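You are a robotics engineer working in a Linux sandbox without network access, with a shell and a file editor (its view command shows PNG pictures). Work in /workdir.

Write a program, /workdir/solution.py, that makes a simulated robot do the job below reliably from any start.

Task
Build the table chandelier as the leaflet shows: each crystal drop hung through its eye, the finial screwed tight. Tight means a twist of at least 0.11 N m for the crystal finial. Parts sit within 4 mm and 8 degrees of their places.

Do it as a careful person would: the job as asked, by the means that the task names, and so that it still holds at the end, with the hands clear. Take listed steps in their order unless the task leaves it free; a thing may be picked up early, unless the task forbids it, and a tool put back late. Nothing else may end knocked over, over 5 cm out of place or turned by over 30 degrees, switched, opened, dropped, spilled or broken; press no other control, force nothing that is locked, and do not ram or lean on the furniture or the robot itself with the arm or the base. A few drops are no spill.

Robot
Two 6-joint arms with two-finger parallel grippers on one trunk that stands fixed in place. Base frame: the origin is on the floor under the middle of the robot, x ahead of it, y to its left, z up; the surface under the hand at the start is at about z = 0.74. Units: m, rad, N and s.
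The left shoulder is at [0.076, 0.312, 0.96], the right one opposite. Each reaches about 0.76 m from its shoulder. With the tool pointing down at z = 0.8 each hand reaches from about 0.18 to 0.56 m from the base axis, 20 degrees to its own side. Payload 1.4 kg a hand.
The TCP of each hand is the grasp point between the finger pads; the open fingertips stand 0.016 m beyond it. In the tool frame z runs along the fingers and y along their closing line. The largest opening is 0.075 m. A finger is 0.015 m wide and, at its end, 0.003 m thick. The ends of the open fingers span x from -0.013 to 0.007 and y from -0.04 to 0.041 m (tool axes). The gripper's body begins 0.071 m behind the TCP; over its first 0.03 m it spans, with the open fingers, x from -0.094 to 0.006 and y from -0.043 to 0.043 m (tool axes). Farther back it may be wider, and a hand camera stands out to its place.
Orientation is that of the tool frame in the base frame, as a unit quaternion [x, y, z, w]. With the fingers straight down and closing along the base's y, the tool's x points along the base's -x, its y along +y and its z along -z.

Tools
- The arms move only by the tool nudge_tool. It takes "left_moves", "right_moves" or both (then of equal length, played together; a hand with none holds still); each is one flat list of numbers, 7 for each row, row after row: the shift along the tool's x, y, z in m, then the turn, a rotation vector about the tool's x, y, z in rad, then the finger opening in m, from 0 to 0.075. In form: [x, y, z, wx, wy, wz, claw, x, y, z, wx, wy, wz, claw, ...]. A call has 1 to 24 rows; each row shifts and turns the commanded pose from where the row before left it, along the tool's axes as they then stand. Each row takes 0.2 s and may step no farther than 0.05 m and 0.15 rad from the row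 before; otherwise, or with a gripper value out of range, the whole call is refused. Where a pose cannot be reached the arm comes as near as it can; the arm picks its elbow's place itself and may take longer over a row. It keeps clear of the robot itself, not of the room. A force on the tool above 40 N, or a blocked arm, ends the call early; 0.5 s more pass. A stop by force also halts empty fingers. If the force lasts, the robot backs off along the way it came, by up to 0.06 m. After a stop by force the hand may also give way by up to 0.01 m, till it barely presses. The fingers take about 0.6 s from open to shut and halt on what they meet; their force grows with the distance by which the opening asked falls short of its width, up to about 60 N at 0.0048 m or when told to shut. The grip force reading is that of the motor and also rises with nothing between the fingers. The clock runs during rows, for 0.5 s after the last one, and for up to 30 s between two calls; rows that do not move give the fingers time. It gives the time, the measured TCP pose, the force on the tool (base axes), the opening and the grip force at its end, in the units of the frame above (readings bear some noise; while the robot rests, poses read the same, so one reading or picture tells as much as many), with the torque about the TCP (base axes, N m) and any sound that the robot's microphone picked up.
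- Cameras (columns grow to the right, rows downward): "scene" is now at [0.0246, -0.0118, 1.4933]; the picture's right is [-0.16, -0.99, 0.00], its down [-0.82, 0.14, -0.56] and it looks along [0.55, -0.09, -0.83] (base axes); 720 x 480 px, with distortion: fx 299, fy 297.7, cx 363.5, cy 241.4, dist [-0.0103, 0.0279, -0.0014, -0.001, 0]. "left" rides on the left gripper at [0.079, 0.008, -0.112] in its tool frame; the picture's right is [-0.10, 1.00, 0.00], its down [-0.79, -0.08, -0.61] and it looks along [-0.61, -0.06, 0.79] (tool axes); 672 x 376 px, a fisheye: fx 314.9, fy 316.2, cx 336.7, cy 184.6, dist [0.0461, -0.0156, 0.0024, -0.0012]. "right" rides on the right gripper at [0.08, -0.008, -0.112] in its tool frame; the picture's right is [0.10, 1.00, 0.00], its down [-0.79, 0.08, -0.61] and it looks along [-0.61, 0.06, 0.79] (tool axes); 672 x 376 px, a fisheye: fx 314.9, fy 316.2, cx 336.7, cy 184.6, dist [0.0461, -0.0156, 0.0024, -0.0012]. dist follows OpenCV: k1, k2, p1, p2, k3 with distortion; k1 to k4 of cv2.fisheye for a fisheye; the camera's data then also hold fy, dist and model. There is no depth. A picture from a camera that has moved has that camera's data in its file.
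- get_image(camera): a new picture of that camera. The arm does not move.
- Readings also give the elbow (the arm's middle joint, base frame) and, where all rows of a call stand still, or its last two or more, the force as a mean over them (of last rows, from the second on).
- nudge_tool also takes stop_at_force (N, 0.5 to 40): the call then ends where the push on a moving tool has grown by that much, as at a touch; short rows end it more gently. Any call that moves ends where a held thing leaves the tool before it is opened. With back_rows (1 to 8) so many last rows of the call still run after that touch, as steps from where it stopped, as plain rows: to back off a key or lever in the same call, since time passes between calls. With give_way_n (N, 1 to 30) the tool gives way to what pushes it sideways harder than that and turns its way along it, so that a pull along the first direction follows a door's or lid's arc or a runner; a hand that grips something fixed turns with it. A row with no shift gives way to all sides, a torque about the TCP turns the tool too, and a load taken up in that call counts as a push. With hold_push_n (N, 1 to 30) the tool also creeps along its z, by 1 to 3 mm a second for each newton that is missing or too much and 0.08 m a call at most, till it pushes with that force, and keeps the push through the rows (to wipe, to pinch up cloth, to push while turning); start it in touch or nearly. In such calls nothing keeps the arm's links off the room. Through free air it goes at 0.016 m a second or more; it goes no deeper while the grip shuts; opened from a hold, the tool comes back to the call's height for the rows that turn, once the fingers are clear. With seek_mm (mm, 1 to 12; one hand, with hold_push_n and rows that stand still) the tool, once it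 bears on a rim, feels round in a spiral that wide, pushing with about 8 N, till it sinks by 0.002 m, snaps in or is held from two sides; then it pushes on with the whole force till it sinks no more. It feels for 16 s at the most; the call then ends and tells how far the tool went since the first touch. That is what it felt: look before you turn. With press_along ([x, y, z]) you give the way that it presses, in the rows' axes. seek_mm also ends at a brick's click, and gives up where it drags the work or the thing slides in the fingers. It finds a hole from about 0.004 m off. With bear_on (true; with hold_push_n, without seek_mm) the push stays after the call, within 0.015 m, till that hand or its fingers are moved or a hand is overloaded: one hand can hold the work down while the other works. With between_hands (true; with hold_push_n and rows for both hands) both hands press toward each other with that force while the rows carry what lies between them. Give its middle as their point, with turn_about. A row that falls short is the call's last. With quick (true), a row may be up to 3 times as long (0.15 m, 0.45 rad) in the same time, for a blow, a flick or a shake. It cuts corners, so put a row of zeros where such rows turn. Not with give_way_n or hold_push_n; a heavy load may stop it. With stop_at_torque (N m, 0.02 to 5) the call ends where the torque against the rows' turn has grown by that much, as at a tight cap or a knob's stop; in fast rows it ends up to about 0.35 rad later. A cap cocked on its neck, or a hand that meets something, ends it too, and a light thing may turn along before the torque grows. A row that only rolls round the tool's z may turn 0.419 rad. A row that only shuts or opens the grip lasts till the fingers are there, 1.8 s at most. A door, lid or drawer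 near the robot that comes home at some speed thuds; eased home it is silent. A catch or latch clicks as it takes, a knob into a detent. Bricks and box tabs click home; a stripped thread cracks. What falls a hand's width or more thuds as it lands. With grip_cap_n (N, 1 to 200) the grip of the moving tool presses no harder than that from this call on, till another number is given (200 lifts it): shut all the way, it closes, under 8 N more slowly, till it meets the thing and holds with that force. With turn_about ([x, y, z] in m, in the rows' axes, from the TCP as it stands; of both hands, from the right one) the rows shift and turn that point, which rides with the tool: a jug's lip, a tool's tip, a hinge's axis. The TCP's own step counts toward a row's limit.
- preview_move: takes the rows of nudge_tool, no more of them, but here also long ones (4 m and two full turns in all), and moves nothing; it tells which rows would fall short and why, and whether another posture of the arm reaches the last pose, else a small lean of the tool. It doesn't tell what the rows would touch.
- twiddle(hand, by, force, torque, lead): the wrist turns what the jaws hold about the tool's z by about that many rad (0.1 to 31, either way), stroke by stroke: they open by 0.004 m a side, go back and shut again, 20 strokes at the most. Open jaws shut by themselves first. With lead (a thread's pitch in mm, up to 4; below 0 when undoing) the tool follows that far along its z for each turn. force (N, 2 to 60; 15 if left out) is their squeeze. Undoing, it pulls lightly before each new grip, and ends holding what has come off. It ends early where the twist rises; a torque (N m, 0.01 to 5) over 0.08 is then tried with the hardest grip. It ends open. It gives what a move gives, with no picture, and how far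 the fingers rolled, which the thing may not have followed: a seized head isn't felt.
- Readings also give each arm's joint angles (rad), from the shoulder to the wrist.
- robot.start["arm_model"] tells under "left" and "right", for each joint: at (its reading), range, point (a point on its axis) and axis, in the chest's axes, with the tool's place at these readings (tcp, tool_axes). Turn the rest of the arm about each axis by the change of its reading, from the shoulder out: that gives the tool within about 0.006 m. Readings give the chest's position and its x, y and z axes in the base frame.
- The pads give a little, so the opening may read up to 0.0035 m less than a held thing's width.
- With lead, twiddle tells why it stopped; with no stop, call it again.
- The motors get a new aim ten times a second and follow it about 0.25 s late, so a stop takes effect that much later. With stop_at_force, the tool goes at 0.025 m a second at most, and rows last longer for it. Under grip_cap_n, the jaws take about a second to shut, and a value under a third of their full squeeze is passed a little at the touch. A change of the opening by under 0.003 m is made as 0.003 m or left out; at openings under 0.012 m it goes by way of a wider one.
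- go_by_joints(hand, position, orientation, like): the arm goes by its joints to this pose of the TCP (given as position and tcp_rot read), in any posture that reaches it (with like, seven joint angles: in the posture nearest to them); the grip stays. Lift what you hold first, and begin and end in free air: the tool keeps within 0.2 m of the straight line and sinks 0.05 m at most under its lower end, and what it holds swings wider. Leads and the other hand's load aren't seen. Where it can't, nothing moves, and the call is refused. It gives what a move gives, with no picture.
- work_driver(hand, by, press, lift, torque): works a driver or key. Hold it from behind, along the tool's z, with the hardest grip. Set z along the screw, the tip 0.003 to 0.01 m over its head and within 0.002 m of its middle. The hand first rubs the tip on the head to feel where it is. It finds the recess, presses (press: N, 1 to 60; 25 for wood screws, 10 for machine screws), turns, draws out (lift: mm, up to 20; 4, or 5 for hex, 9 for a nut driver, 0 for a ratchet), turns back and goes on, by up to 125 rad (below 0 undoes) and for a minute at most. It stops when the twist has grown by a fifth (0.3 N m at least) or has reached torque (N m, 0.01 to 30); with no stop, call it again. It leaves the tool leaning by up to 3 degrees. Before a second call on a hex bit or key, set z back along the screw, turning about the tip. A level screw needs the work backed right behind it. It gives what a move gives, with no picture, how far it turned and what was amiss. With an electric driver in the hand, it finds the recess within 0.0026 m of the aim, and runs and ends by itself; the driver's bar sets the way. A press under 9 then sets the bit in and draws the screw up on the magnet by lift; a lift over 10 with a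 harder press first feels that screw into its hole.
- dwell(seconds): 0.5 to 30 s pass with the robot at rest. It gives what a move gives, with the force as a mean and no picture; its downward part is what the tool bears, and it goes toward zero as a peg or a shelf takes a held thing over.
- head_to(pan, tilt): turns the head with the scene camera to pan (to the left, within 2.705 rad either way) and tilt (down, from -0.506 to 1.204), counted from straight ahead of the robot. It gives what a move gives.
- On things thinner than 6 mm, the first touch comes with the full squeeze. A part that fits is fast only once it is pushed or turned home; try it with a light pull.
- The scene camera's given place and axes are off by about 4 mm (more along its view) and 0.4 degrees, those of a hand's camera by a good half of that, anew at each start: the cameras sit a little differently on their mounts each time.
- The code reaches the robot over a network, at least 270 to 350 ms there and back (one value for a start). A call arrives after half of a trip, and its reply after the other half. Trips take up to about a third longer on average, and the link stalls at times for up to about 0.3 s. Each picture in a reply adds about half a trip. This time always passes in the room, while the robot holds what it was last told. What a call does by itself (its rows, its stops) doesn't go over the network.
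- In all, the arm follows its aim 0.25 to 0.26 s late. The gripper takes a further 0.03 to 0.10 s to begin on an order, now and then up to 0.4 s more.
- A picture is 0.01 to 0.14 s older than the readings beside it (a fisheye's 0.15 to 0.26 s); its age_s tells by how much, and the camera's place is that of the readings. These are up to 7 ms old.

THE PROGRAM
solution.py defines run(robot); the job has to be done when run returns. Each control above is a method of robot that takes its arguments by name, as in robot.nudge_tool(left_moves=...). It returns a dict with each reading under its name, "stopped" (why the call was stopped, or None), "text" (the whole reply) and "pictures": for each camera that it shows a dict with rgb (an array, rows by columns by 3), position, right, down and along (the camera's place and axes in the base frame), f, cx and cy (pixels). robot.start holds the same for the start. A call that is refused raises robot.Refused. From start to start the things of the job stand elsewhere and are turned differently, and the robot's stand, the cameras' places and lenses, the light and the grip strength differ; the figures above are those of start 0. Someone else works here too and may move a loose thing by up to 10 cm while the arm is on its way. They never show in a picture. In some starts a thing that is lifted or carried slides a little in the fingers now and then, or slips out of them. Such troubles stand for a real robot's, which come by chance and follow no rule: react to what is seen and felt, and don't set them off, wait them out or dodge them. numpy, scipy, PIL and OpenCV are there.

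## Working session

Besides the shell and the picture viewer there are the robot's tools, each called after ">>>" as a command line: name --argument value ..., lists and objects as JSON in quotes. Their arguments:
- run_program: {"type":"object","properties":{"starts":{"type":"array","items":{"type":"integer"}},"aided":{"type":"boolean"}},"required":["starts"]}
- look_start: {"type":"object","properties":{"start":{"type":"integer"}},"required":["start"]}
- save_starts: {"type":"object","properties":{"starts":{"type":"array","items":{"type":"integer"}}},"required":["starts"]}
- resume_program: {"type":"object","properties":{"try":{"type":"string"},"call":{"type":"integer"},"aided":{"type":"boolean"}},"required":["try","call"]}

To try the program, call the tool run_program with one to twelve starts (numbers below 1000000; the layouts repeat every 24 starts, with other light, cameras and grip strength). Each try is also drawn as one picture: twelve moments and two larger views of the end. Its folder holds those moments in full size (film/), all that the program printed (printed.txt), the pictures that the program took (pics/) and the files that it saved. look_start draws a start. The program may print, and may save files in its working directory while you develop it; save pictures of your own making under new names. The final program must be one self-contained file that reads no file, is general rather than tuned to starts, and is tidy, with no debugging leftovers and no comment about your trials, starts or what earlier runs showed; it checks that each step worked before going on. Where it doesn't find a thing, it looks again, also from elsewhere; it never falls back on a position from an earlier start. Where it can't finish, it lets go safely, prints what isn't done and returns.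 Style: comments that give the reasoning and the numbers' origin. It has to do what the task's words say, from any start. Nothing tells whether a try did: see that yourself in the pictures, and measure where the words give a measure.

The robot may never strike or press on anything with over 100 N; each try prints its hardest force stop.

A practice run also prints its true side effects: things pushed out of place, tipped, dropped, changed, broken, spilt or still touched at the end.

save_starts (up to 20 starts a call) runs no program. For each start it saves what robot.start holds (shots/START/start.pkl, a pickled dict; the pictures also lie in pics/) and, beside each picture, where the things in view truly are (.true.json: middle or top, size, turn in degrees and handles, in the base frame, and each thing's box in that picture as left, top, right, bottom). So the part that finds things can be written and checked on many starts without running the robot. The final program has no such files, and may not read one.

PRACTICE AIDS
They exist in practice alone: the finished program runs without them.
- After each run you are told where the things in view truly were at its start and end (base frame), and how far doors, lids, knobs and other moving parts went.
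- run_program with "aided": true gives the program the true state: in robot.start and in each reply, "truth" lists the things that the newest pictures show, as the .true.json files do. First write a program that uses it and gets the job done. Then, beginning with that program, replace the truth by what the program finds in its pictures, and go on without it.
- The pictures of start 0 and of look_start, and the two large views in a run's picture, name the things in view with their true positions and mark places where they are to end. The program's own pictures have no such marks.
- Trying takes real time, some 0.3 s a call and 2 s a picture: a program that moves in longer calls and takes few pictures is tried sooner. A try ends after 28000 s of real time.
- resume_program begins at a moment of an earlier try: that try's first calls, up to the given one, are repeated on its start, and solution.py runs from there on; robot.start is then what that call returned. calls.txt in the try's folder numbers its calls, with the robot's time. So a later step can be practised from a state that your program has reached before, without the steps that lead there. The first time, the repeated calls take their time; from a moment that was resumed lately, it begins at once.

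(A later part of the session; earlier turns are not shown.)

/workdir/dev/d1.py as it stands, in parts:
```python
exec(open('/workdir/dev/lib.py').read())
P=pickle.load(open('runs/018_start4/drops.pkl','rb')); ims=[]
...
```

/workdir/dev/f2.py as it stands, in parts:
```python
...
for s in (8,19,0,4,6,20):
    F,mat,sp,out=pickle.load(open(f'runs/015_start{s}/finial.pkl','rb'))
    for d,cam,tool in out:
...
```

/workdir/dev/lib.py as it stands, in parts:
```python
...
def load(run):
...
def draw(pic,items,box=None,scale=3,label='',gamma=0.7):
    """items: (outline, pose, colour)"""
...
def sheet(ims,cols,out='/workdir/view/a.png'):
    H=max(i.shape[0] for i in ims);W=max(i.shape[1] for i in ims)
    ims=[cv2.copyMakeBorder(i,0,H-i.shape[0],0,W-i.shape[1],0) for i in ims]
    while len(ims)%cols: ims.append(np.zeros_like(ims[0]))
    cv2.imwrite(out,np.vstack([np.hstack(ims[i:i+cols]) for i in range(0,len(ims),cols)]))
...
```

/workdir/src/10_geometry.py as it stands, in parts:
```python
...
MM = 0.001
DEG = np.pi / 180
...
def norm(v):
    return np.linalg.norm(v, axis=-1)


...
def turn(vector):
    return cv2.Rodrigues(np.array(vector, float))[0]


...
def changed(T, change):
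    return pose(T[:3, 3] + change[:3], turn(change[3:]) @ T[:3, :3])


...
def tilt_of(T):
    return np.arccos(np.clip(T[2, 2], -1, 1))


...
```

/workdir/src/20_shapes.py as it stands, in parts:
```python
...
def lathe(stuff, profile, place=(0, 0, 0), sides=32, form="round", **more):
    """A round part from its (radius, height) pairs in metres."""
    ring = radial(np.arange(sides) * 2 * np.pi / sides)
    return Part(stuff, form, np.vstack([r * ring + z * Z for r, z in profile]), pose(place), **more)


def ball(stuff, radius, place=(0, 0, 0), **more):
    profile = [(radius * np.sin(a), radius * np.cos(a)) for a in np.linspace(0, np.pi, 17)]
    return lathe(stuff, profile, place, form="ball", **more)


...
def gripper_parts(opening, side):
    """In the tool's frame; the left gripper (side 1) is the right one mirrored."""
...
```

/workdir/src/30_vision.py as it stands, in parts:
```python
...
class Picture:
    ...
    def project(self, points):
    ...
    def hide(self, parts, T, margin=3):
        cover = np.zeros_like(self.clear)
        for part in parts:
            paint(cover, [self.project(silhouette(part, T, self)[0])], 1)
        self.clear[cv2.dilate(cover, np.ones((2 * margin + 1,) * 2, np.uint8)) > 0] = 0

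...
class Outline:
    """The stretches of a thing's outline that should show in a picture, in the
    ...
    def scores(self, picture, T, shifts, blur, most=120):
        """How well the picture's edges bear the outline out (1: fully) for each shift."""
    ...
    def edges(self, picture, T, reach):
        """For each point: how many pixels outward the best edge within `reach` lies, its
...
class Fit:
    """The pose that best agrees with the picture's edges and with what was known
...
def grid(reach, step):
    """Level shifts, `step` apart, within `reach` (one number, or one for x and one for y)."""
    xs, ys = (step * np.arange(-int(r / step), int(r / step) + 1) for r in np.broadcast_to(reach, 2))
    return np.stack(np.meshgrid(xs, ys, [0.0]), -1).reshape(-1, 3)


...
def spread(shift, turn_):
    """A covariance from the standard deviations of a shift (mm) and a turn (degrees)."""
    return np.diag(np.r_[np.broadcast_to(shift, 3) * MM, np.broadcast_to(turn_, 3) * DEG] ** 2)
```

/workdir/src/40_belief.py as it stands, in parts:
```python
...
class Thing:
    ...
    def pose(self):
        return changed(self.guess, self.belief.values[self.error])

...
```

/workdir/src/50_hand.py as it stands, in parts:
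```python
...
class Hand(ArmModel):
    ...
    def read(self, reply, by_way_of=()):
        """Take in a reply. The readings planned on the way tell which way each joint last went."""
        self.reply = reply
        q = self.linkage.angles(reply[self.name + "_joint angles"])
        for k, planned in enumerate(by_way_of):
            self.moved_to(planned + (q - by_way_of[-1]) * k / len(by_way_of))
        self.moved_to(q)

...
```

View /workdir/view/b.png

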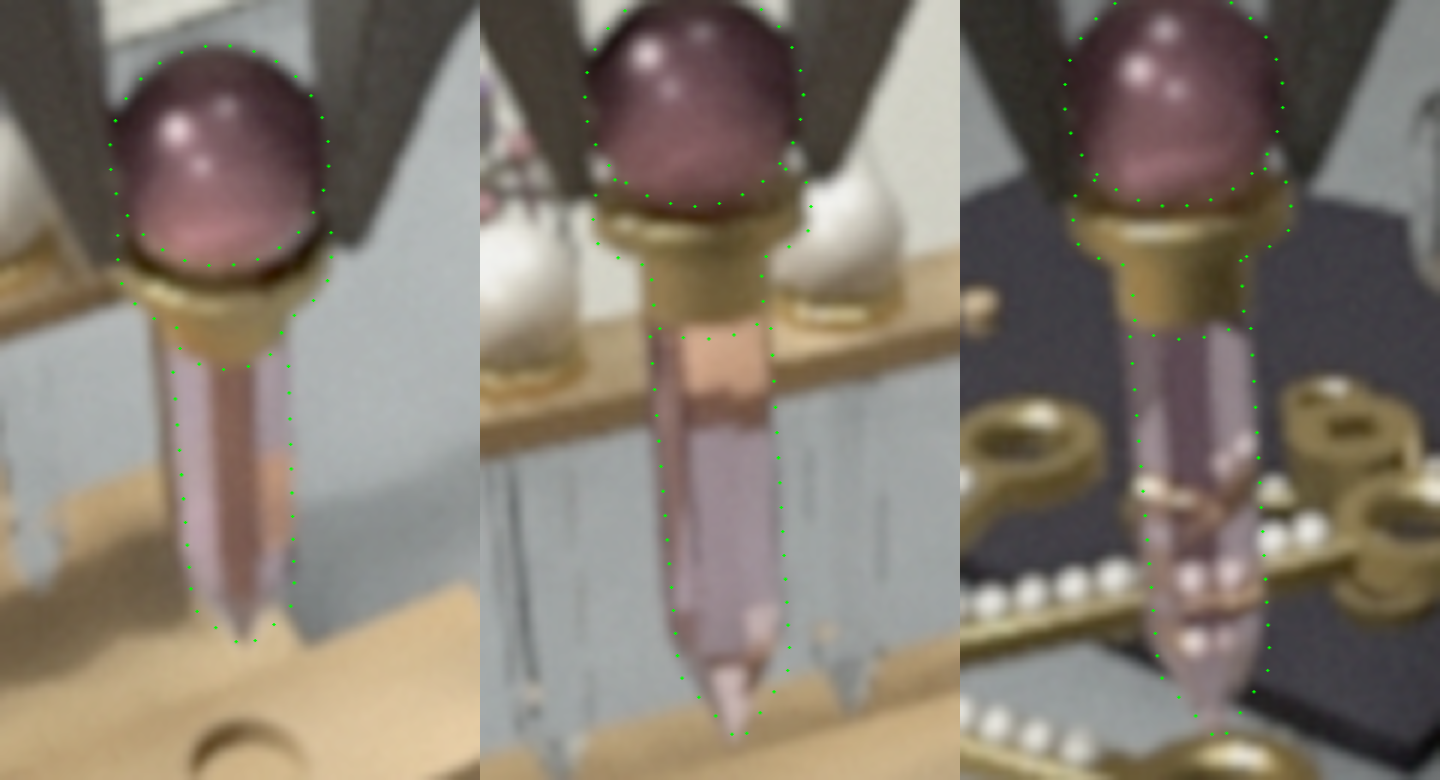

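View /workdir/view/a.png

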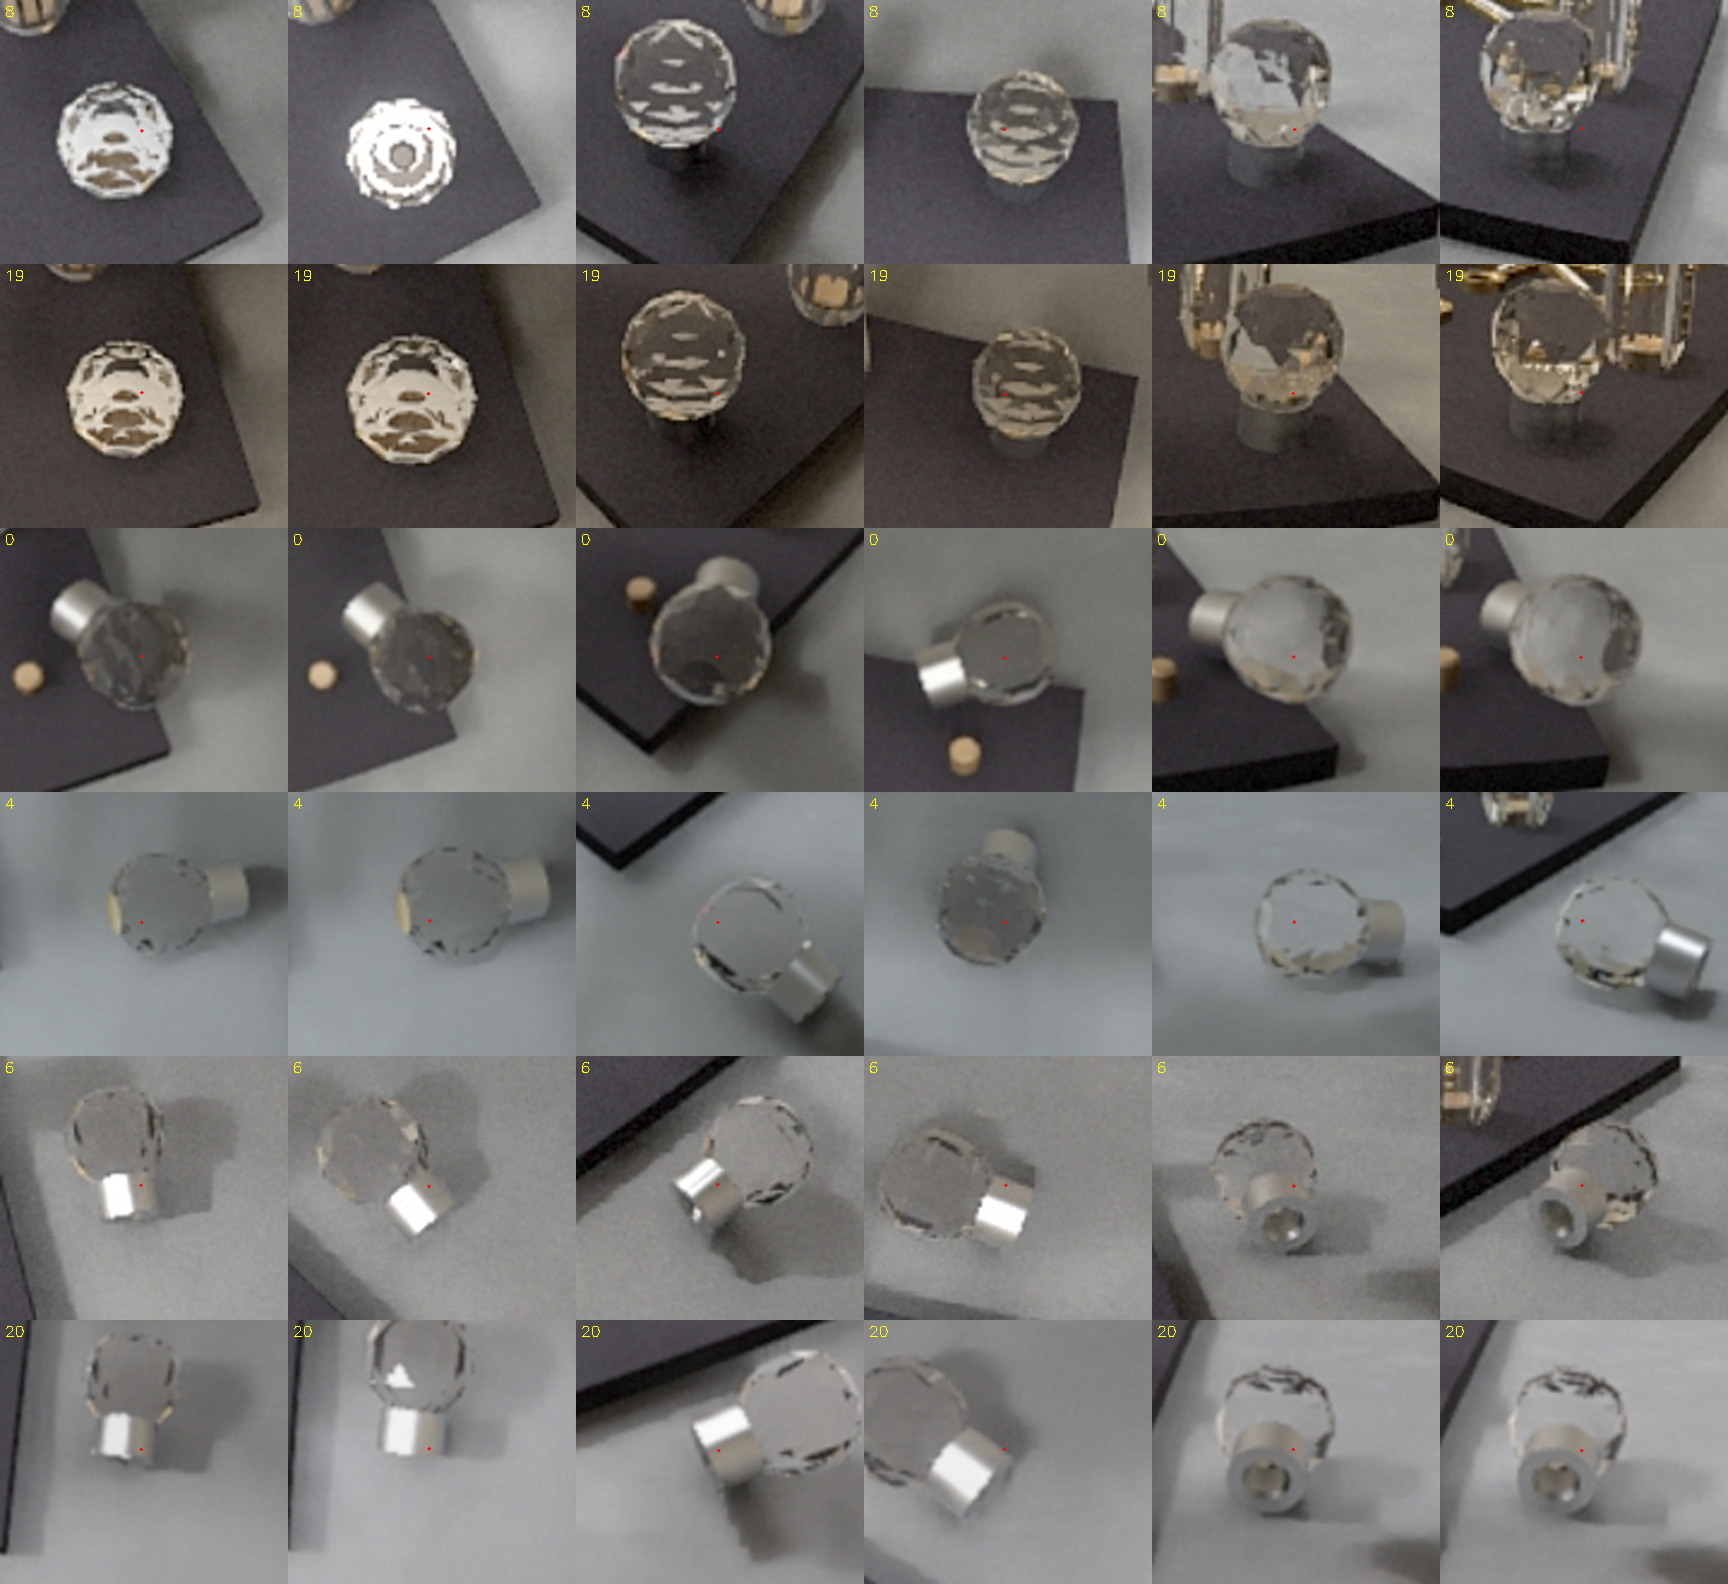

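```bash
cd /workdir && cat > dev/f3.py <<'E'
exec(open('/workdir/dev/lib.py').read())
from scipy.optimize import minimize
def parts(R=14.,r=8.,end=24.):
    return [ball("glass",R*MM),lathe("steel",[(r*MM,-end*MM),(r*MM,-np.sqrt(R*R-r*r)*MM)])]
def lie(p,yaw,slope): return pose(p,turn(yaw*Z)@turn((-np.pi/2+slope)*Y))
ims=[]
for s in (8,19,0,4,6,20):
    F,mat,sp,out=pickle.load(open(f'runs/015_start{s}/finial.pkl','rb'))
    pics=[]
    for d,cam,tool in out:
        p=Picture(d,cam); p.hide(gripper_parts(0.075,-1),tool); pics.append(p)
    P=parts(); sh=np.vstack([grid(0.035,1.5*MM)+z*Z for z in np.arange(-10,22,2)*MM])
    sc=sum(Outline(p,P[:1],F).scores(p,F,sh,1.5,60) for p in pics)/6
    c=F[:3,3]+sh[sc.argmax()]
    cands=[lie(c,y*DEG,sl*DEG) for y in range(0,360,10) for sl in (-10,0,10,20)]+[pose(c)]
    sh2=grid(1.5*MM,1.5*MM)
    sc2=[max(sum(Outline(p,P,T).scores(p,T,sh2,1.5) for p in pics)/6) for T in cands]
    T=cands[np.argmax(sc2)]
    def cost(x):
        Tx=changed(T,np.r_[x[:3]*MM,T[:3,:3]@[x[3]*DEG*2,x[4]*DEG*2,0]]); Px=parts(14+x[5]/2,8+x[6]/2,24+x[7]); t=0
        for p in pics:
            o=Outline(p,Px,Tx,spacing=2); off,st,_,iv=o.edges(p,Tx,2.5); t+=np.sum(iv*np.clip(st/0.15,0,1)/(1+(off/0.8)**2))/len(off)
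        return -t/6
    r=minimize(cost,np.zeros(8),method='Powell',options=dict(xtol=0.05,ftol=1e-3,maxfev=700)); x=r.x
    Tx=changed(T,np.r_[x[:3]*MM,T[:3,:3]@[x[3]*DEG*2,x[4]*DEG*2,0]]); Px=parts(14+x[5]/2,8+x[6]/2,24+x[7])
    print(s,'ball %.2f second %.2f'%(sc.max(),sc[norm(sh-sh[sc.argmax()])>8*MM].max()),'all %.2f'%max(sc2),Tx[:3,3]*1e3,'mat z %.1f'%(mat[2,3]*1e3),'tilt %.1f'%(tilt_of(Tx)/DEG),'R %.1f r %.1f end %.1f'%(14+x[5]/2,8+x[6]/2,24+x[7]),'%.2f'%r.fun,[round(Fit(p,Px,Tx,spread(1,3)).share,2) for p in pics],flush=True)
    for p in pics:
        u,v=p.project(Tx[:3,3]).astype(int); u=np.clip(u,50,622); v=np.clip(v,50,326)
        ims.append(draw(p,[(Outline(p,Px,Tx,spacing=4),Tx,(0,255,0))],(u-50,v-50,u+50,v+50),2.2,str(s)))
sheet(ims,6)
E
python dev/f3.py | sed 's/np.float64//g'
```

```text
8 ball 0.52 second 0.44 all 0.44 [ 390.45 -368.76  774.27] mat z 739.0 tilt 0.2 R 15.3 r 9.4 end 24.6 -0.65 [(1.0), (0.91), (0.84), (0.86), (0.77), (0.79)]
19 ball 0.54 second 0.39 all 0.45 [ 452.59 -383.47  775.52] mat z 738.8 tilt 2.8 R 14.0 r 7.4 end 26.0 -0.55 [(0.74), (0.69), (0.75), (0.78), (0.83), (0.71)]
0 ball 0.51 second 0.31 all 0.49 [ 338.03 -429.85  762.33] mat z 738.8 tilt 84.2 R 14.6 r 9.0 end 25.1 -0.54 [(0.76), (0.7), (0.78), (0.65), (0.75), (0.74)]
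4 ball 0.41 second 0.29 all 0.39 [ 447.83 -429.78  752.09] mat z 739.0 tilt 88.2 R 14.2 r 8.5 end 24.1 -0.43 [(0.56), (0.61), (0.65), (0.66), (0.81), (0.65)]
6 ball 0.39 second 0.21 all 0.36 [ 459.75 -414.79  755.31] mat z 739.0 tilt 70.2 R 14.2 r 8.1 end 24.4 -0.46 [(0.69), (0.69), (0.69), (0.58), (0.66), (0.67)]
20 ball 0.39 second 0.24 all 0.39 [ 367.93 -313.26  755.47] mat z 739.0 tilt 79.2 R 13.2 r 7.9 end 23.4 -0.44 [(0.59), (0.63), (0.7), (0.48), (0.64), (0.65)]
```

View /workdir/view/a.png

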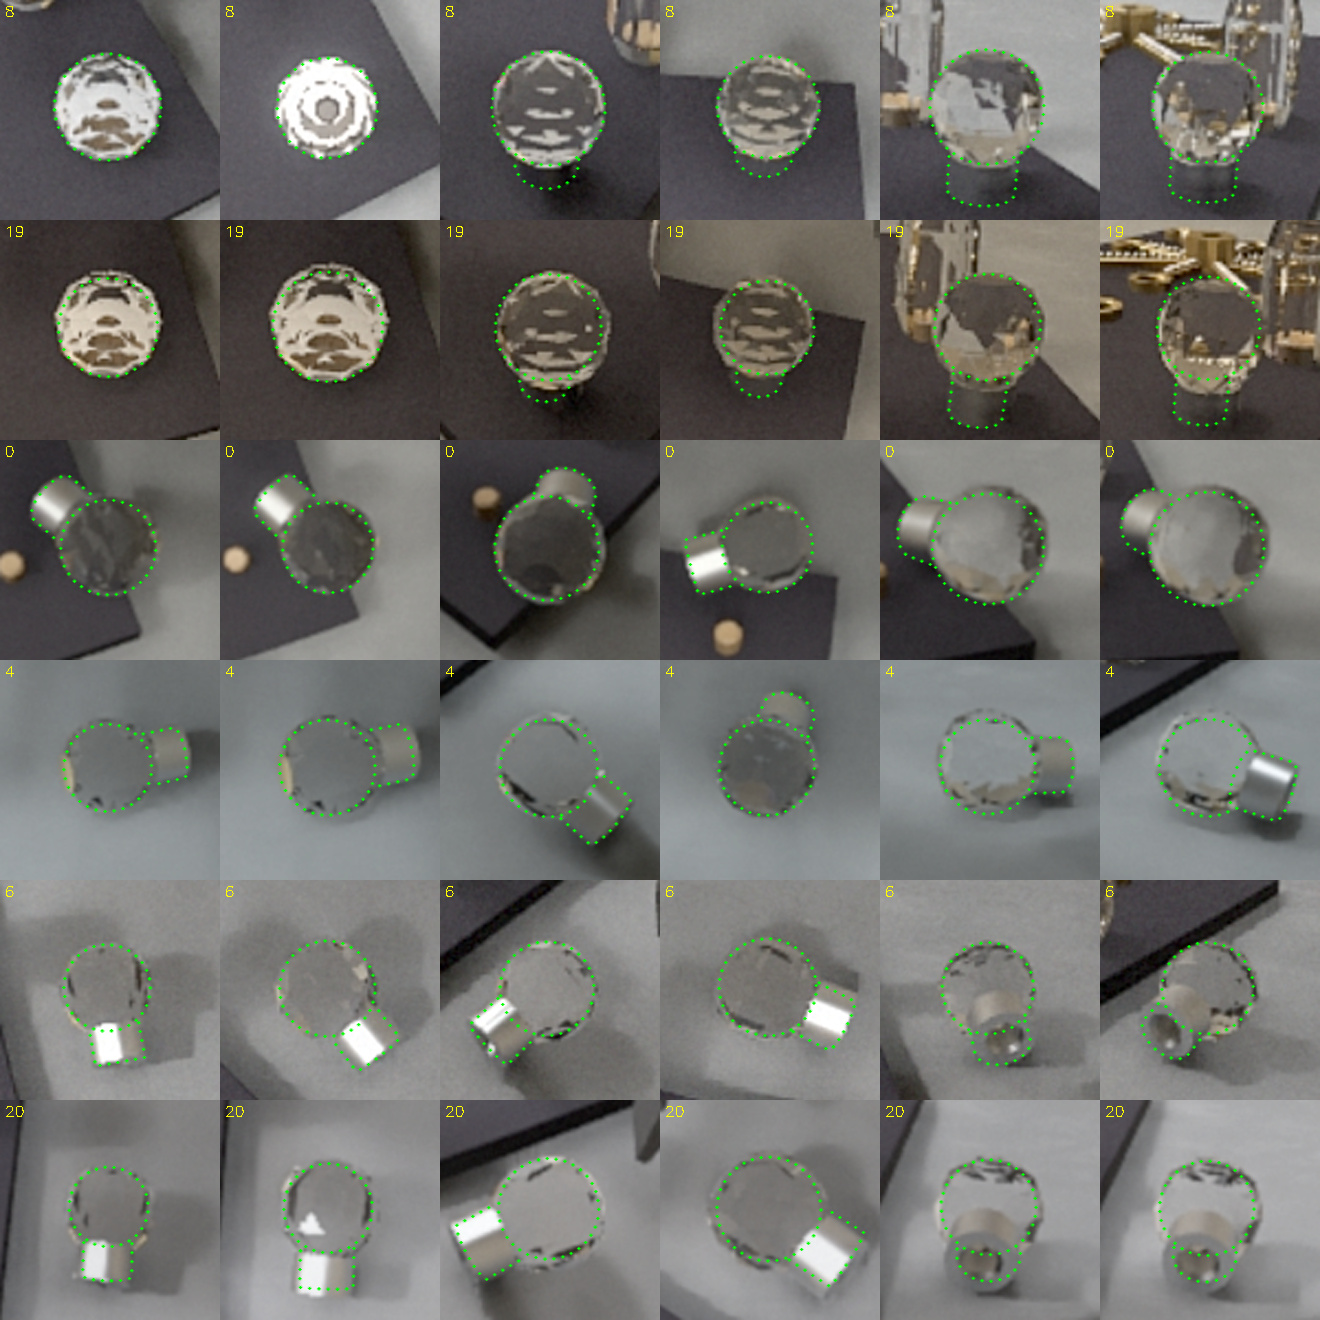

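```bash
cd /workdir && python - <<'E'
import pickle,numpy as np
D=pickle.load(open('runs/015_start6/dbg.pkl','rb'))['replies']
for n,name,k,r in D[-4:]:
    print(n,name,r['t'],r['right_position'],r['right_gripper_width'],r['right_gripper_force'],r['right_wrist_force'],r['stopped'],{a:b for a,b in r.items() if 'sound' in a})
E
grep -E "see .* foot|claw|truth" runs/015_start19/out.txt | sed -n '14,40p' | cut -c1-130 | sed -E 's/ +/ /g'; tail -3 runs/015_start6/printed.txt | cut -c1-300
```

```text
63 nudge_tool 151.1 [0.5718, 0.0037, 0.8996] 0.0099 50.4 [1.3, 0.6, -4.5] None {}
64 nudge_tool 155.6 [0.4717, -0.0177, 0.8976] 0.0099 49.8 [1.7, 0.9, -6.1] None {}
65 nudge_tool 159.7 [0.3903, -0.0237, 0.9377] 0.0 38.4 [-0.4, -0.3, 0.0] stopped in row 14 (right hand): the held thing left the tool; the commanded pose is now the measured one {}
66 go_by_joints 160.8 [0.3905, -0.024, 0.9377] 0.0 38.7 [0.0, 0.6, -0.7] None {}
 47 108.6 truth [('chande', [534, -54, 835], -105.0, 0)]
 48 110.8 claw r (0.0257,) -> 0.026 0.0
 51 118.4 see 051_right foot 0.91 78/185 sd [1.3 1.1 1.2] d [ 0.8 -0.1 0.4] [ 0. -0. 0.7]
 54 124.0 see 054_right foot 0.97 111/235 sd [0.9 0.9 0.9] d [-1. 0.4 -0.5] [-0. 0. 1.8]
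 57 129.9 claw r (0, 50) -> 0.0099 55.5
 69 157.0 claw r (0.0257,) -> 0.0258 0.1
 71 160.1 see 071_right foot 0.89 56/181 sd [4.8 4.1 1.2] d [1.1 1.8 0.6] [ 0. -0.1 0.3]
 71 160.1 truth [('chande', [415, -53, 835], -116.0, 0)]
 72 162.1 claw r (0.0394,) -> 0.0399 0.0
 78 174.8 claw r (0, 35) -> 0.0258 31.9
 83 186.7 see 083_right foot 0.02 1/94 sd [1.4 1.5 1. ] d [1. 0.3 0.5] [ 0. -0.1 -0. ]
 83 186.7 see 083_right foot 0.11 5/67 sd [3.3 3.4 1. ] d [ 4.9 -9.3 -0.1] [-0.1 -0. -0.4]
END Trouble('the right arm was stopped: stopped in row 14 (right hand): the held thing left the tool; the commanded pose is now the measured one') calls 66 pics 24 t 160.8 cpu 26
```

```bash
cd /workdir; wc -l src/*.py dev/*.py; cat src/10_geometry.py src/20_shapes.py
```

```text
   163 src/10_geometry.py
   169 src/20_shapes.py
   274 src/30_vision.py
   187 src/40_belief.py
   260 src/50_hand.py
   217 src/60_workshop.py
   282 src/70_job.py
    68 dev/base.py
    74 dev/c1.py
    44 dev/c2.py
    22 dev/c3.py
    14 dev/crop.py
    11 dev/d1.py
    70 dev/debug.py
    43 dev/dims.py
    21 dev/e1.py
    31 dev/e2.py
    35 dev/e3.py
    60 dev/e4.py
    34 dev/exlib.py
    20 dev/f1.py
     9 dev/f2.py
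    30 dev/f3.py
    33 dev/fit.py
    12 dev/j1.py
    14 dev/j10.py
    18 dev/j11.py
    20 dev/j2.py
    28 dev/j3.py
    17 dev/j4.py
    21 dev/j5.py
    13 dev/j6.py
    25 dev/j7.py
    12 dev/j8.py
    22 dev/j9.py
    51 dev/k1.py
    14 dev/k10.py
    16 dev/k11.py
    14 dev/k12.py
    17 dev/k13.py
    10 dev/k14.py
    15 dev/k15.py
    16 dev/k2.py
     8 dev/k3.py
    58 dev/k4.py
    14 dev/k5.py
     5 dev/k6.py
    38 dev/k7.py
    42 dev/k8.py
    38 dev/k9.py
    47 dev/lib.py
    23 dev/mont.py
    20 dev/p1.py
    23 dev/p2.py
     7 dev/sub.py
    18 dev/t1.py
    13 dev/tile.py
    26 dev/v.py
    11 dev/x1.py
    25 dev/x2.py
    22 dev/x3.py
    22 dev/x4.py
    35 dev/x5.py
    49 dev/x6.py
  3070 total
from itertools import product

import cv2
import numpy as np
from scipy.spatial import ConvexHull
from scipy.spatial.transform import Rotation

MM = 0.001
DEG = np.pi / 180
X, Y, Z = np.eye(3)


# ---------------------------------------------------------------------------
# Geometry. A pose is a 4 x 4 matrix; a small change of pose is six numbers,
# the shift and then the turn about the pose's own origin, in the base's axes.
# ---------------------------------------------------------------------------

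def norm(v):
    return np.linalg.norm(v, axis=-1)


def unit(v):
    v = np.asarray(v, float)
    return v / np.maximum(norm(v), 1e-12)[..., None]


def turn(vector):
    return cv2.Rodrigues(np.array(vector, float))[0]


def turn_of(R):
    return Rotation.from_matrix(R).as_rotvec()


def turn_between(a, b):
    """The shortest turn that takes the direction a to the direction b."""
    axis = np.cross(a, b)
    return turn(unit(axis) * np.arctan2(norm(axis), np.dot(a, b)))


def pose(place=(0, 0, 0), R=np.eye(3)):
    T = np.eye(4)
    T[:3, :3], T[:3, 3] = R, place
    return T


def standing(place, yaw=0.0):
    return pose(place, turn(yaw * Z))


def inverse(T):
    return pose(-T[:3, :3].T @ T[:3, 3], T[:3, :3].T)


def carry(T, points):
    return np.asarray(points) @ T[:3, :3].T + T[:3, 3]


def shifted(T, by):
    return pose(T[:3, 3] + by, T[:3, :3])


def changed(T, change):
    return pose(T[:3, 3] + change[:3], turn(change[3:]) @ T[:3, :3])


def change_between(start, end):
    return np.r_[end[:3, 3] - start[:3, 3], turn_of(end[:3, :3] @ start[:3, :3].T)]


def yaw_of(T):
    return np.arctan2(T[1, 0] - T[0, 1], T[0, 0] + T[1, 1])


def tilt_of(T):
    return np.arccos(np.clip(T[2, 2], -1, 1))


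def wrap(angle, period=2 * np.pi):
    return (angle + period / 2) % period - period / 2


def radial(angles):
    angles = np.asarray(angles, float)
    return np.stack([np.cos(angles), np.sin(angles), 0 * angles], -1)


FINGERS_DOWN = np.diag([-1.0, 1.0, -1.0])


def attitude(yaw, pitch):
    """Tool axes with the camera looking toward `yaw` and the fingers leaning
    forward from straight down by `pitch`; the closing line stays level."""
    return turn(yaw * Z) @ turn(-pitch * Y) @ FINGERS_DOWN


def heading_of(T):
    """The yaw and pitch of a tool pose, as `attitude` takes them."""
    yaw = np.arctan2(-T[0, 1], T[1, 1])
    return yaw, np.arctan2(T[:3, 2] @ radial(yaw), -T[2, 2])


class Linkage:
    """One arm's kinematics in closed form: a turn about the vertical, three
    parallel pitch joints, and a yaw and a roll joint that meet in the wrist.
    A link is a complex number, height + i * reach, at zero joint readings."""

    JOINTS = [0, 1, 3, 4, 5, 6]     # the third of the seven readings is no joint

    def __init__(self, model, chest):
        self.mirrored = model["axis"][0][2] < 0
        at = self.angles(model["at"])
        points = np.array(model["point"])[self.JOINTS] + chest
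        roll_axis = unit(model["axis"][6])
        wrist = points[5] + roll_axis * ((points[4] - points[5]) @ roll_axis)
        self.limits = np.sort([self.angles(end) for end in np.transpose(model["range"])], axis=0).T
        self.base = np.r_[points[0, :2], points[1, 2]]
        spans = np.diff([self.base, *points[1:4], wrist], axis=0)
        pitches = np.r_[0, np.cumsum(at[1:4])]
        self.links = (spans[:, 2] + 1j * (spans @ radial(at[0]))) * np.exp(-1j * pitches)
        self.tcp = np.array(model["tool_axes"]) @ (model["tcp"] + chest - wrist)

    def angles(self, readings):
        """The left arm counts three of its joints the other way round."""
        q = np.array(readings, float)[self.JOINTS]
        return np.array([-q[0], *q[1:4], np.pi - q[4], -q[5]]) if self.mirrored else q

    def forward(self, q):
        """The tool's pose, and a point on and the direction of each joint's axis."""
        ends = np.cumsum(self.links * np.exp(1j * np.r_[0, np.cumsum(q[1:4])]))
        ends = self.base + np.outer(ends.imag, radial(q[0])) + np.outer(ends.real, Z)
        pitched = turn(q[0] * Z) @ turn((q[1:4].sum() - np.pi) * Y)
        R = pitched @ turn((np.pi / 2 - q[4]) * X) @ turn(-q[5] * Z) @ FINGERS_DOWN
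        axes = np.array([Z, *[pitched[:, 1]] * 3, -pitched[:, 0], R[:, 2]])
        return pose(ends[3] + R @ self.tcp, R), np.vstack([self.base, ends, ends[3]]), axes

    def solve(self, T):
        """Joint angles for a tool pose (elbow up), and how much room they leave,
        in rad, to the joints' limits and to a stretched arm; below 0 if none."""
        wrist = T[:3, 3] - T[:3, :3] @ self.tcp - self.base
        swing = np.arctan2(wrist[1], wrist[0])
        R = turn(-swing * Z) @ T[:3, :3] @ FINGERS_DOWN
        pitch = np.pi + np.arctan2(R[0, 2], R[2, 2])
        offset, upper, fore, last = self.links
        span = wrist[2] + 1j * np.hypot(*wrist[:2]) - offset - last * np.exp(1j * pitch)
        cosine = (abs(span) ** 2 - abs(upper) ** 2 - abs(fore) ** 2) / (2 * abs(upper * fore))
        bend = np.arccos(np.clip(cosine, -1, 1))
        elbow = bend - np.angle(fore / upper)
        shoulder = np.angle(span / (upper + fore * np.exp(1j * elbow)))
        q = np.array([swing, shoulder, elbow, pitch - shoulder - elbow,
                      np.pi / 2 + np.arcsin(np.clip(R[1, 2], -1, 1)), -np.arctan2(R[1, 0], R[1, 1])])
        stretch = bend - 0.3 - max(cosine - 1, 0)
        return q, min(stretch, (q - self.limits[:, 0]).min(), (self.limits[:, 1] - q).min())

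    def weight_torques(self, q):
        """The arm's weight about each joint in N m, from masses usual for an arm
        of this size. Only its course matters: its effect is calibrated."""
        T, points, axes = self.forward(q)
        places = np.array([points[1:3].mean(0), points[2:4].mean(0), points[4], carry(T, [-0.04, 0, -0.08])])
        weights = 9.81 * np.array([1.3, 1.0, 0.75, 0.6])
        carried = np.arange(6)[:, None] <= [1, 2, 3, 5]
        levers = np.einsum("jk,jmk->jm", np.cross(axes, Z), places - points[:, None])
        return (levers * carried) @ weights


# ---------------------------------------------------------------------------
# The things, each made of convex parts. The sizes are those of the kit and the
# gripper, measured in pictures; lists of sizes are in millimetres.
# ---------------------------------------------------------------------------

TABLE = 0.74
MAT_TOP = TABLE + 10 * MM

COLLAR_TOP = 92.5 * MM      # of the foot: the large star rests here
STEM_SIDE = 9.7 * MM
STEM_SHOULDER = 172 * MM    # where the square stem begins to taper to its thread
THREAD_START, STEM_TOP, THREAD_RADIUS = 178 * MM, 188.2 * MM, 3.4 * MM
HUB_HEIGHT, HUB_RADIUS = 18 * MM, 12.7 * MM
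EYE_TOP, EYE_RADIUS, EYE_HOLE = 3.7 * MM, 10.3 * MM, 5.5 * MM
SPACER_HEIGHT, SPACER_RADIUS = 50 * MM, 14.5 * MM
BEAD_RADIUS = 8.7 * MM
BEAD_RISE = 11 * MM         # a drop's bead has its middle this high above what it hangs in
DROP_REACH = {"pink": 62.5 * MM, "clear": 78.5 * MM, "purple": 46 * MM}     # bead's middle to tip
FINIAL_RADIUS = 15 * MM
SLEEVE_RADIUS, SLEEVE_END = 7.5 * MM, 23 * MM       # the end as counted from the ball's middle
RACK_ROWS = {"purple": -75 * MM, "pink": 0.0, "clear": 75 * MM}
RACK_HOLES = np.array([-66, -22, 22, 66]) * MM
LEAFLET_LEAN = 32 * DEG
RACK_TIPS = 20 * MM         # the drops' tips hang this high above the table


class Part:
    """A convex piece. `stuff` tells how its outline shows in a picture, `form`
    which simple solid stands in for it when clearances are reckoned, and
    `trust` how exactly its size is known (0: it only hides other parts)."""

    def __init__(self, stuff, form, points, at=np.eye(4), trust=1.0, hole=0.0):
        self.stuff, self.form, self.at, self.trust, self.hole = stuff, form, at, trust, hole
        self.points = np.array(points, float)
        low, high = self.points.min(0), self.points.max(0)
        self.middle, self.half = (low + high) / 2, (high - low) / 2

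    def moved(self, T):
        return Part(self.stuff, self.form, self.points, T @ self.at, self.trust, self.hole)

    def distance(self, points):
        """From points, given in the thing's frame, to this part."""
        local = np.abs(carry(inverse(self.at), points) - self.middle)
        if self.form == "ball":
            return norm(local) - self.half[2]
        if self.form == "round":
            beyond = np.c_[norm(local[:, :2]), local[:, 2]] - self.half[1:]
        else:
            beyond = local - self.half
        return norm(np.maximum(beyond, 0)) + np.minimum(beyond.max(1), 0)


def lathe(stuff, profile, place=(0, 0, 0), sides=32, form="round", **more):
    """A round part from its (radius, height) pairs in metres."""
    ring = radial(np.arange(sides) * 2 * np.pi / sides)
    return Part(stuff, form, np.vstack([r * ring + z * Z for r, z in profile]), pose(place), **more)


def ball(stuff, radius, place=(0, 0, 0), **more):
    profile = [(radius * np.sin(a), radius * np.cos(a)) for a in np.linspace(0, np.pi, 17)]
    return lathe(stuff, profile, place, form="ball", **more)


def block(stuff, xs, ys, zs, at=np.eye(4), **more):
    return Part(stuff, "box", [(x, y, z) for x in xs for y in ys for z in zs], at, **more)


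def mm(*values):
    return np.array(values, float) * MM


def foot_parts(yaw_known=True):
    side = np.array([-STEM_SIDE, STEM_SIDE]) / 2
    parts = [lathe("gold", mm((59.7, 0), (59.7, 5), (57, 8)), sides=64, trust=0.5),
             lathe("white", mm((56, 8), (56, 11)), trust=0),
             lathe("gold", mm((51, 9), (26, 15), (11.2, 23.5)), trust=0),
             lathe("gold", mm((11.2, 23.5), (7.5, 37.3))),
             lathe("gold", mm((7.5, 37.3), (13.2, 52.8), (7.6, 67.8))),
             lathe("gold", mm((7.6, 67.8), (7.5, 81.6))),
             lathe("gold", [mm(7.5, 81.6), mm(13.5, 88.6), (13.7 * MM, COLLAR_TOP)]),
             lathe("gold", [(STEM_SIDE / 2, STEM_SHOULDER), (THREAD_RADIUS, THREAD_START)], trust=0),
             lathe("gold", [(THREAD_RADIUS, THREAD_START), (THREAD_RADIUS, STEM_TOP)])]
    joints = np.linspace(COLLAR_TOP, STEM_SHOULDER, 5)      # in lengths, so that they sort by depth
    return parts + [block("gold", side, side, zs, trust=float(yaw_known)) for zs in zip(joints, joints[1:])]


def star_parts(eyes):
    parts = [lathe("gold", [(HUB_RADIUS, 0), (HUB_RADIUS, HUB_HEIGHT)])]
    for eye in eyes:
        parts.append(lathe("gold", [(EYE_RADIUS, 0), (EYE_RADIUS, EYE_TOP)], eye, hole=EYE_HOLE))
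        parts.append(block("gold", (HUB_RADIUS, norm(eye) - EYE_RADIUS), mm(-2.5, 2.5), mm(0, 7),
                           standing((0, 0, 0), np.arctan2(eye[1], eye[0])), trust=0))
    return parts


def drop_parts(colour, with_prism=False):
    """A drop about the middle of its bead. Its glass shows too faintly to be
    followed among other things, so it counts only when the drop is by itself."""
    reach = DROP_REACH[colour]
    return [ball({"clear": "white"}.get(colour, colour), BEAD_RADIUS),
            lathe("gold", [(8.8 * MM, -BEAD_RISE), (8.8 * MM, 2.5 * MM - BEAD_RISE)], trust=0),
            lathe("glass", [(4.5 * MM, -BEAD_RISE - 2 * MM), (5.5 * MM, 13 * MM - reach), (0, -reach)],
                  trust=float(with_prism))]


def rack_place(colour, hole):
    return np.array([RACK_ROWS[colour], RACK_HOLES[hole], RACK_TIPS + DROP_REACH[colour]])


def rack_parts():
    parts = [block("wood", mm(-100, 100), mm(-100, 100), mm(0, 10), trust=0.3)]
    for colour, x in RACK_ROWS.items():
        top, xs = rack_place(colour, 0)[2] - BEAD_RISE, x + mm(-11, 11)
        parts.append(block("wood", xs, mm(-100, 100), (top - 6 * MM, top), trust=0.3))
        parts += [block("wood", xs, ys, (10 * MM, top - 6 * MM), trust=0.3) for ys in mm((-100, -92), (92, 100))]
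    return parts


def mat_parts():
    return [block("dark", mm(-130, 130), mm(-100, 100), (0, MAT_TOP - TABLE))]


def leaflet_parts():
    """An A3 sheet that leans back from its lower edge."""
    return [block("white", mm(0, 2), mm(-210, 210), mm(0, 297), pose(R=turn(LEAFLET_LEAN * Y)))]


def spacer_parts():
    return [lathe("glass", [(10 * MM, 0), (SPACER_RADIUS, 12 * MM), (SPACER_RADIUS, 38 * MM), (10 * MM, SPACER_HEIGHT)])]


def finial_parts():
    """About the middle of its ball."""
    return [ball("glass", FINIAL_RADIUS),
            lathe("steel", [(SLEEVE_RADIUS, -SLEEVE_END), (SLEEVE_RADIUS, -11 * MM)])]


# A finger is a wedge, straight on the camera's side (x = 7) and slanted on the far
# side. Each row: z, the far edge's x, and how far the inner and the outer face lie
# beyond the opening.
FINGER = mm((15.1, -5.5, 0.14, 2.6), (-11.5, -27.7, 0.8, 7.3), (-48.7, -63.2, 3.75, 22.8), (-71, -94, 4, 24))


def gripper_parts(opening, side):
    """In the tool's frame; the left gripper (side 1) is the right one mirrored."""
    parts = [block("dark", mm(-94, 8), mm(-46, 46), mm(-92, -71), trust=0),
             block("dark", mm(-78, -10), mm(-34, 34), mm(-200, -92), trust=0),
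             block("dark", mm(-25, 10), side * (opening / 2 + mm(24, -35)), mm(-78, -64), trust=0)]
    for sign in (-1, 1):
        for k in range(3):
            corners = [(x, sign * (opening / 2 + y), z) for z, far, *ys in FINGER[k:k + 2] for x in (far, 7 * MM) for y in ys]
            parts.append(Part("dark", "box", corners, trust=float(k < 2)))
    return parts


CAMERA_PARTS = [block("dark", mm(64, 106), mm(-22, 22), mm(-142, -99), trust=0),
                block("dark", mm(-10, 70), mm(-12, 12), mm(-136, -112), trust=0)]
FINGER_RACKS = block("dark", mm(-94, 8), mm(-30, 30), mm(-78, -64), trust=0)      # all the room that they slide in

# The robot's own plate, shoulders and mast, as far out as it keeps its hands from them.
BODY_PARTS = [block("dark", (-0.3, 0.155), (-0.45, 0.45), (0.6, 0.89)), lathe("dark", [(0.08, 0.6), (0.08, 1.5)]),
              *(lathe("dark", [(0.085, 0.6), (0.085, 1.0)], (0.06, y, 0)) for y in (-0.3, 0.3))]

QUARTERS = radial(np.arange(4) * np.pi / 2)
EYES = {"pink": 54 * MM * QUARTERS @ turn(45 * DEG * Z).T,      # in their star's frame, whose
        "clear": 76 * MM * QUARTERS,                            # axes are those of its square hole
        "purple": 38 * MM * QUARTERS}
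```

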